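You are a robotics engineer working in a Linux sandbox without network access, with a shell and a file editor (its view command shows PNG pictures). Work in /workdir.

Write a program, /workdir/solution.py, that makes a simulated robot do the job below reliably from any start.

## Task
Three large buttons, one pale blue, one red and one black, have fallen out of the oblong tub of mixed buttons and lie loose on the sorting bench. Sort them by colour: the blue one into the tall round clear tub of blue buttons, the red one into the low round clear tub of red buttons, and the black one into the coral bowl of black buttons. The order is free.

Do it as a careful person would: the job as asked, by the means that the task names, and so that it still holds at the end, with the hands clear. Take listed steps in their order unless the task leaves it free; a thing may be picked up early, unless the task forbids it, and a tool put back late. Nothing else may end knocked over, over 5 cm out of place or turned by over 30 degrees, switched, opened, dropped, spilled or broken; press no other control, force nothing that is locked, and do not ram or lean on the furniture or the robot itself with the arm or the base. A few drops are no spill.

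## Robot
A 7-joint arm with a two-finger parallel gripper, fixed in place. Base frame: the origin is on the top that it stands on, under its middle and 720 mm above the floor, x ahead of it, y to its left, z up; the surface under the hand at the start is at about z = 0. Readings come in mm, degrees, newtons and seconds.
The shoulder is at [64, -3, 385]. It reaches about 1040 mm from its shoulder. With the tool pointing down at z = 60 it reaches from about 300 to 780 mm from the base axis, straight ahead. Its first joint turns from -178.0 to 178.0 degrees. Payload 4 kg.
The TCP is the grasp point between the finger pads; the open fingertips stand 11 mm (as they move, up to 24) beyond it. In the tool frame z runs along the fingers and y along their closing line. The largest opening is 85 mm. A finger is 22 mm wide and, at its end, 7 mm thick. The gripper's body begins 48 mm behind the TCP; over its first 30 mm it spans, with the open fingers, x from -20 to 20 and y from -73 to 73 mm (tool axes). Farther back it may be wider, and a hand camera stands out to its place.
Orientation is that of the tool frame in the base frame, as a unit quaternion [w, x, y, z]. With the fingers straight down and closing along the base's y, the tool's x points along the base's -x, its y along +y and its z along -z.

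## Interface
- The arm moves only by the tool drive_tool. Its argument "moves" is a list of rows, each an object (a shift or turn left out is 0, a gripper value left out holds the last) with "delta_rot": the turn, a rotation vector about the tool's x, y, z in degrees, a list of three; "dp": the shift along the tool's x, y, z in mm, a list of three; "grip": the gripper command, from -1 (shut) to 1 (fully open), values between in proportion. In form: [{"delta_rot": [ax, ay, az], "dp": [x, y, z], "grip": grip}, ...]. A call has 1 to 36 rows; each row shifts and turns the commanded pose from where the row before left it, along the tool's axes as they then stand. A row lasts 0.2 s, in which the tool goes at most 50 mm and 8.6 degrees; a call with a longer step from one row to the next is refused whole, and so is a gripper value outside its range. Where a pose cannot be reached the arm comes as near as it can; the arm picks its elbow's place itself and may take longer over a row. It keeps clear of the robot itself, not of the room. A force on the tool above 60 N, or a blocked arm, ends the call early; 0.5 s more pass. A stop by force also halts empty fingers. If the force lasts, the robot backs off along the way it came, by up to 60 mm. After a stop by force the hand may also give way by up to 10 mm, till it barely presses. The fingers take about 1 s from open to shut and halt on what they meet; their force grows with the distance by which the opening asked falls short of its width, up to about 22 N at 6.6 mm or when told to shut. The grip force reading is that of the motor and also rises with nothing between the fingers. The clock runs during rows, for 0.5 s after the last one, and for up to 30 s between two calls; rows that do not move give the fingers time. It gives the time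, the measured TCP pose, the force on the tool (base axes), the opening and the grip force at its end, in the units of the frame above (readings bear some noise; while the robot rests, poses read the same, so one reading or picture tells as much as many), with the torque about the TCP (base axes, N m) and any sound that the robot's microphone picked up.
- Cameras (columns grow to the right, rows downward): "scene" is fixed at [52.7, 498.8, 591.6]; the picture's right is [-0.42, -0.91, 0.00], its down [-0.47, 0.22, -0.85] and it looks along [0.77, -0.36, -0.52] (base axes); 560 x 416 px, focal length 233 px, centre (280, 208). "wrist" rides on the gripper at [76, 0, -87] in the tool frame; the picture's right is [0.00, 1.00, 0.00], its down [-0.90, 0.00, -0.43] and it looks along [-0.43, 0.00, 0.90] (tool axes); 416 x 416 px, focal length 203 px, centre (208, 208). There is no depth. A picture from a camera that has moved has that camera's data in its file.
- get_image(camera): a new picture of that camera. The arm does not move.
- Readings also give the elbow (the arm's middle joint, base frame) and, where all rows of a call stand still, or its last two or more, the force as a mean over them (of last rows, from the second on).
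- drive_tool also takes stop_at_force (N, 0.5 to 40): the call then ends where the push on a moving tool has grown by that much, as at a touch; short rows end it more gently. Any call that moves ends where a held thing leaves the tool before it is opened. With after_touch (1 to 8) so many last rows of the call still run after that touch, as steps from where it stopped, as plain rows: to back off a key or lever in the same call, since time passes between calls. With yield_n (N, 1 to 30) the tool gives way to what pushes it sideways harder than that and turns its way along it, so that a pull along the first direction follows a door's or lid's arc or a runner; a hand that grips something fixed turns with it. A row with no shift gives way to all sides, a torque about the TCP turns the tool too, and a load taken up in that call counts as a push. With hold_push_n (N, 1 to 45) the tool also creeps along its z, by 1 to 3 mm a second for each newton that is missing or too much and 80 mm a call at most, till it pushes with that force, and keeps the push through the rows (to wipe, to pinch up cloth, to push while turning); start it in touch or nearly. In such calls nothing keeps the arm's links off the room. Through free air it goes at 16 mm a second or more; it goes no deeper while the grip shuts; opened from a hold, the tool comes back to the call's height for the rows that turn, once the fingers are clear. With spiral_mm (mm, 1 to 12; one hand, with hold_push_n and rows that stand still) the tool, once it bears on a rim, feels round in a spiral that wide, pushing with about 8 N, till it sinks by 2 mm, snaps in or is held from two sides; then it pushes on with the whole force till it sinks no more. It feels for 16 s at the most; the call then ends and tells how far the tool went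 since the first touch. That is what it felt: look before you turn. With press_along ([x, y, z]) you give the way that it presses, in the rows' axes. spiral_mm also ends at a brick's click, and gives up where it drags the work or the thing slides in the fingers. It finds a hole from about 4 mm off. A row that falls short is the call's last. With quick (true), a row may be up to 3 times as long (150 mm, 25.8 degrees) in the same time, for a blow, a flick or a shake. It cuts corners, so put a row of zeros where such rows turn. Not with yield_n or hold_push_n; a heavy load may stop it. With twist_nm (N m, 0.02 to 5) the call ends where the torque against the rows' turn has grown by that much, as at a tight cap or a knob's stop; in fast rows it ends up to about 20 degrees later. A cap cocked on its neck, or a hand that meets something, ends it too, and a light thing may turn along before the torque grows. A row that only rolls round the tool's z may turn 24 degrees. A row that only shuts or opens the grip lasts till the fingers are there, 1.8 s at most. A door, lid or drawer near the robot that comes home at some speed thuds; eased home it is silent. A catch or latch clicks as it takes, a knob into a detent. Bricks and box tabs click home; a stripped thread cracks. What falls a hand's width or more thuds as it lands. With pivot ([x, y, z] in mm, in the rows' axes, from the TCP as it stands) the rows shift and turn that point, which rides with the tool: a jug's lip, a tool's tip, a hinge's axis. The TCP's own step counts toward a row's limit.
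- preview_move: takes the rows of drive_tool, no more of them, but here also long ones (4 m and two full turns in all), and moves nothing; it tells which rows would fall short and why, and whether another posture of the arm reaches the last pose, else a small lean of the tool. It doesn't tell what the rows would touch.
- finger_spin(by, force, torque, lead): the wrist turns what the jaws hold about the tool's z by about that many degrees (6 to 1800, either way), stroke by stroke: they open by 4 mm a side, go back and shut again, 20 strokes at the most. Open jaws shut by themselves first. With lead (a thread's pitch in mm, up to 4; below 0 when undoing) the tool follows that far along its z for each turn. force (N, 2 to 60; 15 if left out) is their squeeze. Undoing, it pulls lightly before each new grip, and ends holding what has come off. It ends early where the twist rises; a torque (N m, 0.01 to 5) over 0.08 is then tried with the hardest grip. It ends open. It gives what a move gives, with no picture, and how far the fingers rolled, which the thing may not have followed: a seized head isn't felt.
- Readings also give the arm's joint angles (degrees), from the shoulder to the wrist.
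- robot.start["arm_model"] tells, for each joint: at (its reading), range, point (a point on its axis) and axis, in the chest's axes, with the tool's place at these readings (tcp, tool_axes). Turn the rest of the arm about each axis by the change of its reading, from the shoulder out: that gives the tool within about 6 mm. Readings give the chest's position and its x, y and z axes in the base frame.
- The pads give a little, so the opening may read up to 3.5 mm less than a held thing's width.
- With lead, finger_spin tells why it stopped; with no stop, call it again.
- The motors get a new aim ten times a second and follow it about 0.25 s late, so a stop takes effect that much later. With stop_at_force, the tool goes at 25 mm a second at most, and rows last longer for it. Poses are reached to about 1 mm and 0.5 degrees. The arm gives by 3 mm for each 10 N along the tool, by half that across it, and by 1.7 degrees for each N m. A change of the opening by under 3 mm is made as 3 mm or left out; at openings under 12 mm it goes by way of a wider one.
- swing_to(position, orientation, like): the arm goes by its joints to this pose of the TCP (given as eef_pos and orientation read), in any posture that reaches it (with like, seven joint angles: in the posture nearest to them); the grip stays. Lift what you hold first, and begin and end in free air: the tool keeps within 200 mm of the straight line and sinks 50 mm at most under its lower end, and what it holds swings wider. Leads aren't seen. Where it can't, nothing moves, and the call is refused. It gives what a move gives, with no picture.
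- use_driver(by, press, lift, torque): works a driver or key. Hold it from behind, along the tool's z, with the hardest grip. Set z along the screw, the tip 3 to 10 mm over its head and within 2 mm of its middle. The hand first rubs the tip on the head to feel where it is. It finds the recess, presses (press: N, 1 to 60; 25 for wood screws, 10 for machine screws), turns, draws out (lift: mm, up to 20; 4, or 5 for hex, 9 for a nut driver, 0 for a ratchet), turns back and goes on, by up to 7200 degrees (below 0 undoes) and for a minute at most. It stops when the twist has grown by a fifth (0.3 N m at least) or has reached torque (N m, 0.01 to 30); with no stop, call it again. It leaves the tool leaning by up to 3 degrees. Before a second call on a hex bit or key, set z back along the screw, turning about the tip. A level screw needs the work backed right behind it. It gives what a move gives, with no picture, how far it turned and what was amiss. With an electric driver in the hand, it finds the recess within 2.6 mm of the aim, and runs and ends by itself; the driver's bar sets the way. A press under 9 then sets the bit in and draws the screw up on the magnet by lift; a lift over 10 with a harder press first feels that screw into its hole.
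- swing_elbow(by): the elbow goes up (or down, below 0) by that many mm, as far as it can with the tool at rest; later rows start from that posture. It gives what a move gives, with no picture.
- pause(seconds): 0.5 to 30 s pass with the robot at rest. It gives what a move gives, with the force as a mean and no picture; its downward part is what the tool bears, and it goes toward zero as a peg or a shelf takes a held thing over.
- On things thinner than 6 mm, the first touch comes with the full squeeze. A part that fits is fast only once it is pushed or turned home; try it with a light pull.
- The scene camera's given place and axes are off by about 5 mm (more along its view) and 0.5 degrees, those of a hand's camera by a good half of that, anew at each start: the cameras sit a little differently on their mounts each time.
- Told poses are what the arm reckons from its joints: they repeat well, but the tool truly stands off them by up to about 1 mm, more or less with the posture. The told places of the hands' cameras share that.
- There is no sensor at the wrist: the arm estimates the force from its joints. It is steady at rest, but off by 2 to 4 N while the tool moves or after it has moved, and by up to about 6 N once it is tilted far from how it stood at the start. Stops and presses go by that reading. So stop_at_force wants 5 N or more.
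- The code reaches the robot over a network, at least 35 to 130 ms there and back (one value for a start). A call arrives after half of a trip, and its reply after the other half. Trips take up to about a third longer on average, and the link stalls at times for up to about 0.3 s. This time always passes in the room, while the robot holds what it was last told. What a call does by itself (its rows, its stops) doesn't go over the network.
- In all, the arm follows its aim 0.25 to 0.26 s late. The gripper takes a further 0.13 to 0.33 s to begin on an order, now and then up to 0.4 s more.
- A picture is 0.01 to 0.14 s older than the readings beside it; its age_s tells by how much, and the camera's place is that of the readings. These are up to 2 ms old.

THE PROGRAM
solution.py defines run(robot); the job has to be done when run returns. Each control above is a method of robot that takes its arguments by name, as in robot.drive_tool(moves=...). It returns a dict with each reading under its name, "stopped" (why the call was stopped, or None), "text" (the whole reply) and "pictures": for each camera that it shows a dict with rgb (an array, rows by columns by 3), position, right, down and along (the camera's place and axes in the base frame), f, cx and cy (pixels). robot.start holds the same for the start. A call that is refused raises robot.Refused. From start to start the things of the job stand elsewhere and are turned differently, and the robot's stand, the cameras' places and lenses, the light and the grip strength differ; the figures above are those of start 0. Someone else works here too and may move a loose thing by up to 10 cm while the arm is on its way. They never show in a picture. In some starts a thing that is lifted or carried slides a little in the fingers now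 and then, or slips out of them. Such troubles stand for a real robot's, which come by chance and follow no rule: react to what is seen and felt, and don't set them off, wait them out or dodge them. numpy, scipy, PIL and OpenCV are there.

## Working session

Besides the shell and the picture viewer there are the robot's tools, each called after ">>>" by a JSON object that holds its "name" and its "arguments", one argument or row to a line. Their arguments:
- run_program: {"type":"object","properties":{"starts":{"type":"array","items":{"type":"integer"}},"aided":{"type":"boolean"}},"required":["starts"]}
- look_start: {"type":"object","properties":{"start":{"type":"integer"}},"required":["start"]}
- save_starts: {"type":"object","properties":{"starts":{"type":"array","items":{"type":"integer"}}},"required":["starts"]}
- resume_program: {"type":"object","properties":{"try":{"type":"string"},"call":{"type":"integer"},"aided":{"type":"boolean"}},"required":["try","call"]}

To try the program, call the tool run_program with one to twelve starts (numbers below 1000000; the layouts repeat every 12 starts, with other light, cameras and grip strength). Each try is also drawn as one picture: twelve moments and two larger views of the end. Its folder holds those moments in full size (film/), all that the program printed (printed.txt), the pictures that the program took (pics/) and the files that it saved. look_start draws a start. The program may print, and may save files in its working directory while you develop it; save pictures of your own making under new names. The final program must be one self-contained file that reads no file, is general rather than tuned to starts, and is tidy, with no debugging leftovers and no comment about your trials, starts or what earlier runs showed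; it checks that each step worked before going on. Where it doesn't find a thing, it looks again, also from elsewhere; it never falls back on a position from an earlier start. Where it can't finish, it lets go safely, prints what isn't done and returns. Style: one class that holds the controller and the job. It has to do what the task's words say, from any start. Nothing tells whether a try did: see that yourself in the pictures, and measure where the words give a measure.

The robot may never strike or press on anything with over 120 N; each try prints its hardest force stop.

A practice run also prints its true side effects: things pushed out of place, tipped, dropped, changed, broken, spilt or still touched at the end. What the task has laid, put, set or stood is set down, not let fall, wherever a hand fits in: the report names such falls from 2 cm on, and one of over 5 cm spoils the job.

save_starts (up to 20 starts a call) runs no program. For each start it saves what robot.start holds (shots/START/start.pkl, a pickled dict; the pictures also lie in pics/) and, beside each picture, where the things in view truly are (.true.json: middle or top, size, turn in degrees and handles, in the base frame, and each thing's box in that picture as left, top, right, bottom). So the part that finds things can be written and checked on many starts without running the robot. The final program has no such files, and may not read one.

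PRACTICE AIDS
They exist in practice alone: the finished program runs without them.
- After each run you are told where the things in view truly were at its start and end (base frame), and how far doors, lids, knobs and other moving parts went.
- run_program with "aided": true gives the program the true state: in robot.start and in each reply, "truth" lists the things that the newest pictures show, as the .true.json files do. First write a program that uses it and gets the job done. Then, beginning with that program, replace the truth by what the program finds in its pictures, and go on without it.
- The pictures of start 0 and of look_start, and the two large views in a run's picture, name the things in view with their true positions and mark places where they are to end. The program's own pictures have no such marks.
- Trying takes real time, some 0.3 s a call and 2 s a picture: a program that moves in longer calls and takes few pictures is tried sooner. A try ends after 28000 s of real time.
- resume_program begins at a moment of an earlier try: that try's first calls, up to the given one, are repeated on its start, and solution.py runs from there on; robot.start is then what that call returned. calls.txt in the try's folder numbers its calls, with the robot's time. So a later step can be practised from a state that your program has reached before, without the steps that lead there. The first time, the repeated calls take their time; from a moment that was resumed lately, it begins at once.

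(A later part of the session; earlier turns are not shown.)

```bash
    # ------------------------------------------------------------------ planning

    def hand_points(self):
        """Points on the hand's outside, in tool axes."""
        heights = np.arange(0, HAND[-1, 0], 9.0)
        halves = np.stack([np.interp(heights, HAND[:, 0], HAND[:, k]) for k in (1, 2)], -1)
        ring = [(x, y) for x in (-1, 0, 1) for y in np.linspace(-1, 1, 5) if x or abs(y) == 1]
        return np.array([(x * hx, y * hy, TIP - h) for h, (hx, hy) in zip(heights, halves)
                         for x, y in ring] + CAMERA_CORNERS)

    def plan_grasp(self, button, margin):
        """The pose that sets the fingertips on level ground either side of a button, clear of tubs.

        The hand may roll, lean about its closing line, and take the button off the pads' middle.
        """
        azimuth = self.azimuth(button.xy)
        hand = self.hand_points()
        pads = np.array([(x, side * y) for x in np.linspace(-PAD - margin, PAD + margin, 14)
                         for y in (13, 16, 19, 22, 25) for side in (-1, 1)])
        underside = np.append(button.xy, button.z - BUTTON_THICKNESS)
        offsets = np.arange(-9.0, 9.1)
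        best_cost, best = np.inf, None
        for roll in np.arange(-155.0, 156.0, 5.0):
            ahead = self.unit(azimuth + roll)
            across = np.array([-ahead[1], ahead[0]])
            spots = (pads[:, 0] - offsets[:, None])[..., None] * ahead + pads[:, 1:] * across
            rough = 0.0
            for view in button.views:
                colours, _ = self.sample(view.picture, view.xy + spots, view.z)
                rough += (np.linalg.norm((colours - view.ground) / CONTRAST, axis=-1) > 2.0).mean(1)
            for lean in (0, 8, -8, 16, -16, 24, -24, 32, -32):
                tool = self.rotation(azimuth + roll, lean * ahead)
                x_axis, _, finger_axis = tool.as_matrix().T
                sine = np.sin(np.radians(lean))
                gap = PAD * abs(sine) + offsets * sine      # under the pads' ends, at the button
                tcps = underside - offsets[:, None] * x_axis - TIP * finger_axis
                tcps[:, 2] += gap
                points = tcps[:, None] + tool.apply(hand)
                room = np.full(len(offsets), 12.0)
                for tub in self.tubs.values():
                    side = np.sign(self.beyond_wall(tub, underside)[0])
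                    beyond, over = self.beyond_wall(tub, points)
                    room = np.minimum(room, np.maximum(side * beyond, over).min(1))
                cost = (200 * np.sqrt(rough) + 0.25 * (12 - room) ** 2 + 0.25 * offsets ** 2
                        + abs(lean) + 4 * gap + abs(roll - self.roll) / 100)
                cost[(room < -4) | (gap > 1.7) | ~self.in_easy_reach(tcps, finger_axis)] = np.inf
                if cost.min() < best_cost:
                    best_cost, best = cost.min(), (tcps[cost.argmin()], azimuth + roll, lean * ahead)
        return best

    def plan_route(self, colour, step=10.0):
        """A short way to a button's tub that keeps it off the other tubs and in easy reach."""
        xy = self.grid(self.shoulder, WORK_RANGE[1], step)
        reach = self.outreach(xy)
        risk = (1 + np.clip(240 - reach, 0, None) / 20 + np.clip(reach - 700, 0, None) / 15
                + 1000 * ((reach < WORK_RANGE[0]) | (reach > WORK_RANGE[1]) | (xy[..., 0] < 180)))
        for key, tub in self.tubs.items():
            if key != colour:
                risk += (25 if key == "mixed" else 12) / (1 + np.exp((self.beyond_rim(tub, xy) - 18) / 12))
        index = np.arange(risk.size).reshape(risk.shape)
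        risk, points = risk.ravel(), xy.reshape(-1, 2)
        a = np.tile(index[2:-2, 2:-2].ravel(), 8)
        b = np.concatenate([np.roll(index, hop, (0, 1))[2:-2, 2:-2].ravel() for hop in
                            ((1, 0), (0, 1), (1, 1), (1, -1), (2, 1), (2, -1), (1, 2), (1, -2))])
        costs = (risk[a] + risk[b]) * np.linalg.norm(points[a] - points[b], axis=1)
        start, goal = (np.linalg.norm(points - end, axis=1).argmin()
                       for end in (self.position[:2], self.tubs[colour].xy))
        _, toward = dijkstra(sparse.csr_matrix((costs, (a, b)), (risk.size,) * 2), directed=False,
                             indices=goal, return_predecessors=True)
        path = [start]
        while toward[path[-1]] >= 0:
            path.append(toward[path[-1]])
        return ndimage.gaussian_filter1d(points[path], 1.0, axis=0, mode="nearest")[2:-1:2]

    # ------------------------------------------------------------------ finding things

    def pinpoint(self, xy, z, find):
        """Hovers over a thing and looks at it from opposite sides, so that the error of the
        camera's mount cancels. Follows it if it lies elsewhere; None if it is not there."""
        held = self.holding
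        for pair in ((90, -90), (90, -90), (135, -45), (45, -135), (90, -90)):
            rolls = sorted(pair, key=lambda roll: abs(roll - self.roll))
            hover = self.pose_over(xy, CARRY_HEIGHT, rolls[0], self.level + CARRY_HEIGHT - z)
            if np.linalg.norm(hover[0] - self.position) > 4:
                self.travel(xy, CARRY_HEIGHT, rolls[0], self.level + CARRY_HEIGHT - z)
            views = []
            for roll in rolls:
                self.roll_to(roll)
                if held and not self.holding:
                    return None
                view = find(self.look(), xy)
                if view:
                    views.append(view)
                    if np.linalg.norm(view.xy - xy) > 25:
                        break
            if not views:
                return None
            moved = np.linalg.norm(views[-1].xy - xy) > 25
            if len(views) == 2 and not moved:
                point, miss = self.triangulate(*views)
                if miss < 14:
                    return SimpleNamespace(xy=point[:2], z=point[2], views=views)
            xy = views[-1].xy
        return None

    def search_places(self, near):
        """Places to look from, over the whole bench, the nearest to `near` first."""
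        places = [self.polar(reach, azimuth) for reach in (330, 600) for azimuth in range(-60, 61, 24)]
        places.sort(key=lambda place: np.linalg.norm(place - near))
        return [(near, 60.0), (near, -120.0)] + [(place, 0.0) for place in places]

    def likeliest(self, discs, colour, near, least):
        """The best disc of a colour, with those near a place preferred."""
        discs = [d for d in discs if d.colour == colour and d.quality > least
                 and all(np.linalg.norm(d.xy - place) > 18 for place in self.ruled_out)]
        return max(discs, default=None, key=lambda d: d.quality * np.exp(-np.linalg.norm(d.xy - near) / 300))

    def inspect(self, colour, xy, dropped):
        """The button at or near xy, if a close look bears it out."""
        def find(picture, expected):
            discs = [d for d in self.find_discs(picture) if np.linalg.norm(d.xy - expected) < 160]
            there = [d for d in discs if np.linalg.norm(d.xy - expected) < 25]
            return (self.likeliest(there, colour, expected, 0.25 if dropped else 0.4)
                    or self.likeliest(discs, colour, expected, 0.55))

        button = self.pinpoint(xy, self.level + BUTTON_THICKNESS, find)
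        if button is None:
            return None
        button.seen_z = button.z
        if self.touches:
            button.z -= np.median([bias for _, bias in self.touches])
        quality = np.mean([view.quality for view in button.views])
        highest = self.level + (34 if dropped else 21)
        print(f"{colour} disc at {np.append(button.xy, button.z).round(1)}, quality {quality:.2f}")
        if quality > (0.35 if dropped else 0.55) and self.level - 22 < button.z < highest:
            return button
        self.ruled_out.append(button.xy)
        return None

    def find_button(self, colour, near, dropped, places):
        """Tries the discs seen so far, then looks from one place after another."""
        places = list(places)
        while True:
            for _ in range(3):
                disc = self.likeliest([d for d in self.sightings if not self.put_away(d)],
                                      colour, near, 0.2 if dropped else 0.3)
                if disc is None or (places and np.linalg.norm(disc.xy - near) > 450):
                    break
                self.sightings = [d for d in self.sightings if np.linalg.norm(d.xy - disc.xy) > 20]
                button = self.inspect(colour, disc.xy, dropped)
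                if button:
                    return button
            if not places:
                return None
            place, roll = places.pop(0)
            self.open_to(FULL_OPENING)
            self.travel(place, SEARCH_HEIGHT, roll)
            self.study([self.look()])

    def locate_tub(self, colour):
        """Finds the exact middle of a button's tub, looking round for it if it has gone."""
        def find(picture, _):
            return self.find_tub(picture, colour, self.find_heaps(picture))

        for place, roll in [(None, None)] + self.search_places(self.tubs[colour].xy):
            if place is not None:
                self.travel(place, SEARCH_HEIGHT, roll)
                tub = find(self.look(), place)
                if tub is None:
                    continue
                self.tubs[colour] = tub
            tub = self.tubs[colour]
            fix = self.pinpoint(tub.xy, tub.z, find)
            if fix:
                tub.xy = fix.xy
                return tub
            if not self.holding:
                break
        return None

    # ------------------------------------------------------------------ the job

    def pick(self, button, attempt):
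        """Feels for the ground beside a button, grips it by its edge and lifts it."""
        grasp = self.plan_grasp(button, margin=2.0 + attempt % 3)
        if grasp is None:
            print("there is no room for the hand at that button")
            return False
        tcp, heading, tilt = grasp
        over = tcp + [0, 0, 18]
        self.open_to(PICK_OPENING)
        self.move((self.back_along(over, heading, tilt), heading, tilt))
        if not self.move((over, heading, tilt), step=5.0, stop_at_force=9):
            print("something is in the way to the button")
            self.withdraw()
            return False
        # On a heap there is no firm ground, so the fingers stop at the height that was seen.
        on_heap = any(self.beyond_wall(tub, np.append(button.xy, button.z))[0] < 0 for tub in self.tubs.values())
        touched = not self.move((tcp - [0, 0, 1.5 if on_heap else 20], heading, tilt), step=1.8, stop_at_force=6)
        felt = button.z - BUTTON_THICKNESS + self.position[2] - tcp[2]
        if touched or on_heap:
            self.shift_up(0.9 * touched)
            self.open_to(0)
        if not self.holding:
            print(f"the grip found no button (opening {self.reading['opening']:.1f})")
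            self.open_to(PICK_OPENING)
            self.withdraw()
            return False
        if not on_heap:
            self.touches.append((felt, button.seen_z - BUTTON_THICKNESS - felt))
        print(f"gripped on ground at {felt:.1f}, opening {self.reading['opening']:.1f}")
        self.picked_at.append((tcp, heading, tilt))
        self.withdraw()
        return True

    def carry(self, colour):
        route = self.plan_route(colour)
        rolls = np.linspace(self.roll, np.copysign(90, self.roll), len(route) + 1)[1:]
        tub = self.tubs[colour]
        self.move(*(self.pose_over(xy, CARRY_HEIGHT, roll) for xy, roll in zip(route, rolls)),
                  self.pose_over(tub.xy, CARRY_HEIGHT, np.copysign(90, self.roll), CARRY_HEIGHT + self.level - tub.z))

    def set_down(self, tub):
        """Lowers the held button onto those in a tub and lets go; False if it did not get there."""
        height = BUTTON_THICKNESS + tub.fill + TIP
        tcp, heading, tilt = self.pose_over(tub.xy, height, self.roll, aim=TIP)
        over = tcp + [0, 0, 14]
        self.move((self.back_along(over, heading, tilt), heading, tilt))
        if self.holding and self.move((over, heading, tilt), step=5.0, stop_at_force=9):
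            self.move((tcp, heading, tilt), step=2.0, stop_at_force=6)
        arrived = self.holding and self.position[2] < over[2] + 2
        if arrived:
            print(f"let go in the {tub.name} at {self.position.round(1)}")
            self.open_to(PICK_OPENING - 2)
        return arrived

    def deliver(self, colour):
        """Takes the held button to its tub. Returns whether it was set down there."""
        self.carry(colour)
        for _ in range(3):
            tub = self.locate_tub(colour) if self.holding else None
            if tub is None:
                break
            if self.set_down(tub):
                return True
            if self.holding:
                self.withdraw()
        return False

    def put_back(self):
        """Lays the held button where it was picked up."""
        tcp, heading, tilt = self.picked_at[-1]
        self.travel(tcp[:2], CARRY_HEIGHT, heading - self.azimuth(tcp))
        self.move((self.back_along(tcp, heading, tilt), heading, tilt))
        self.move((tcp - [0, 0, 20], heading, tilt), step=3.5, stop_at_force=6)
        self.open_to(PICK_OPENING)
        self.withdraw()

    def sort(self, colour):
        """Gets one button into its tub. Returns what is amiss, or None."""
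        if colour not in self.tubs:
            return f"the {TUBS[colour]['name']} was not found"
        near = self.whereabouts()
        dropped = over_tub = False
        misses = 0
        for _ in range(10):
            places = self.search_places(near)
            button = self.find_button(colour, near, dropped, places[:2] if over_tub else places)
            if button is None:
                return None if over_tub else "it was not found"
            near, over_tub = button.xy, False
            if not self.pick(button, misses):
                misses += 1
                if misses % 3:
                    self.sightings.append(button.views[0])
                else:
                    self.ruled_out.append(button.xy)
                continue
            delivered = self.holding and self.deliver(colour)
            if self.holding:
                self.put_back()
                return f"it could not be set down in the {TUBS[colour]['name']}"
            near = self.position[:2]
            self.sightings = [d for d in self.sightings if d.colour != colour]
            if delivered and self.still_under_hand(colour, near):
                return None
            print(f"the {colour} button left the fingers at {self.position.round()}; looking for it")
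            dropped, over_tub = True, self.beyond_rim(self.tubs[colour], near) < 10
        return "it could not be picked up and kept hold of"

    def whereabouts(self):
        """Where loose buttons are to be expected: by the others, or by the tub they fell from."""
        places = [tcp[:2] for tcp, _, _ in self.picked_at[:1]]
        if "mixed" in self.tubs:
            places.append(self.tubs["mixed"].xy)
        return np.mean(places, 0) if places else self.polar(450.0, 0.0)

    def still_under_hand(self, colour, released_at):
        """Looks from above whether the tub stands round the place where the button was let go."""
        self.withdraw()
        self.open_to(FULL_OPENING)
        self.overlook(self.azimuth(released_at))
        self.study([self.look()])
        tub = self.tubs[colour]
        return self.beyond_rim(tub, released_at) < -tub.taper

    def survey(self):
        """Looks over the bench from above, and closer where a tub has not shown."""
        side = np.copysign(1.0, self.position[1])
        self.open_to(FULL_OPENING)
        pictures = []
        for azimuth in (38.0 * side, 0.0, -38.0 * side):
            self.overlook(azimuth)
            pictures.append(self.look())
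        self.balance_white(pictures)
        self.study(pictures)
        for place, roll in self.search_places(self.whereabouts()):
            if all(colour in self.tubs for colour in COLOURS):
                break
            self.travel(place, SEARCH_HEIGHT, roll)
            self.study([self.look()])
        for tub in self.tubs.values():
            print(f"{tub.name} at {tub.xy.round()}")

    def run(self):
        amiss = dict.fromkeys(COLOURS, "the job was broken off")
        try:
            self.survey()
            for colour in COLOURS:
                amiss[colour] = self.sort(colour)
        except self.robot.Refused as refusal:
            print(f"the robot refused a move: {refusal}")
            if self.holding and self.picked_at:
                self.put_back()
        self.withdraw()
        for colour, reason in amiss.items():
            print(f"{colour} button: " + (f"NOT DONE, {reason}" if reason else f"in the {TUBS[colour]['name']}"))


def run(robot):
    ButtonSorter(robot).run()
E
cat > dev/harness.py <<'E'
import sys,pickle; sys.path[:0]=['/workdir','/workdir/dev']
import numpy as np
from data import *
import sorter
from sorter import *
np.set_printoptions(precision=2,suppress=True,linewidth=200)
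class Fake:
    def __init__(s): s.start=pickle.load(open('/workdir/shots/0/start.pkl','rb'))
def new(): return ButtonSorter(Fake())
def asp(e): return dict(e['pic'],rgb=e['pic']['rgb'].astype(np.float32),opening=e['opening'])
N={'blue':'tall clear tub','red':'low clear tub','black':'coral bowl','mixed':'oblong clear tub'}
E
cat > dev/t1.py <<'E'
from harness import *
import time,cv2
s=new(); print(s.shoulder,s.wrist_length,s.pose,s.roll)
print(s.rotation(*s.pose[1:]).as_quat())
E=[e for e in logs() if e['tag']=='survey']; ims=[]
for st in sorted({e['start'] for e in E}):
    es=[e for e in E if e['start']==st]; P=[asp(e) for e in es]; T=layouts()[st%12]
    s=new(); t=time.time(); s.balance_white(P); s.study(P)
    print(st,round(time.time()-t,1),{k:(round(float(np.linalg.norm(v.xy-T[N[k]]['centre'][:2]))),round(float(v.quality),2)) for k,v in s.tubs.items()},(s.tubs['mixed'].angle-T[N['mixed']]['yaw']+90)%180-90)
    im=np.full((450,550,3),255,np.uint8); px=lambda p:(int((550-p[1])/2),int((900-p[0])/2))
    for k,v in s.tubs.items(): cv2.polylines(im,[np.array([px(p+v.xy) for p in s.outline(v.core,v.radius,v.angle)[0]])],True,(90,90,90))
    for c,col in zip(COLOURS,[(255,150,0),(0,0,255),(0,0,0)]):
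        b=np.array(T[f'extra large {c} button']['centre'],float); near=s.whereabouts()
        d=s.likeliest(s.sightings,c,near,.3); oth=s.likeliest([x for x in s.sightings if np.linalg.norm(x.xy-b[:2])>20],c,near,.3)
        print('   ',c,round(np.linalg.norm(d.xy-b[:2])),round(d.quality,2),oth and (oth.xy.round(),round(oth.quality,2)),end='')
        s.picked_at.append((b,0,0)); s.reading=dict(s.reading,eef_pos=b)
        r=s.plan_route(c); cv2.polylines(im,[np.array([px(p) for p in [b,*r,s.tubs[c].xy]])],False,col,2)
    print()
    cv2.putText(im,str(st),(5,20),0,.7,(0,0,0)); cv2.circle(im,px((60,0)),23,(0,0,0)); ims.append(im)
cv2.imwrite('/workdir/dev/s.png',np.vstack([np.hstack(ims[:4]),np.hstack(ims[3:7])])[::1,::1])
E
cd dev; python3 t1.py
```

```text
[ 60.1   0.  384.9] 309.60006459947647 (array([298.1, 335.6, 421.1]), np.float64(180.0), array([0., 0.])) 125.34341165288856
[0. 1. 0. 0.]
3 2.3 {'blue': (5, 0.33), 'red': (30, 0.12), 'black': (0, 0.46), 'mixed': (9, 0.22)} -0.0938568115234375
    blue 4 0.93 None    red 2 0.87 (array([ 311., -590.]), np.float64(0.42))    black 6 0.66 (array([ 184., -237.]), np.float64(0.44))
5 2.0 {'blue': (2, 0.37), 'red': (1, 0.23), 'black': (4, 0.44), 'mixed': (8, 0.26)} 1.87890625
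    blue 0 0.93 None    red 1 0.82 (array([805., 197.]), np.float64(0.5))    black 1 0.86 (array([782., -77.]), np.float64(0.33))
6 2.3 {'blue': (4, 0.32), 'red': (2, 0.24), 'mixed': (7, 0.28), 'black': (11, 0.31)} 0.0
    blue 3 0.89 None    red 6 0.95 None    black 5 0.83 (array([603., 294.]), np.float64(0.35))
8 2.0 {'blue': (3, 0.39), 'red': (2, 0.25), 'black': (1, 0.47), 'mixed': (5, 0.26)} 0.2642936706542969
    blue 3 0.94 None    red 2 0.88 (array([809., 198.]), np.float64(0.41))    black 2 0.87 (array([ 295., -168.]), np.float64(0.55))
9 2.1 {'blue': (1, 0.39), 'red': (3, 0.18), 'mixed': (5, 0.27), 'black': (1, 0.4)} -0.08561325073242188
    blue 2 0.89 None    red 1 0.87 (array([801., 263.]), np.float64(0.44))    black 3 0.92 (array([296., -97.]), np.float64(0.37))
11 2.1 {'blue': (4, 0.31), 'red': (22, 0.1), 'black': (2, 0.53), 'mixed': (7, 0.28)} -0.202606201171875
    blue 3 0.94 None    red 1 0.82 None    black 3 0.82 (array([ 260., -205.]), np.float64(0.47))
12 2.1 {'blue': (2, 0.29), 'red': (4, 0.09), 'black': (2, 0.48), 'mixed': (4, 0.28)} 0.7811203002929688
    blue 0 0.99 None    red 3 0.82 (array([736., 193.]), np.float64(0.3))    black 2 0.79 (array([ 228., -168.]), np.float64(0.53))
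```

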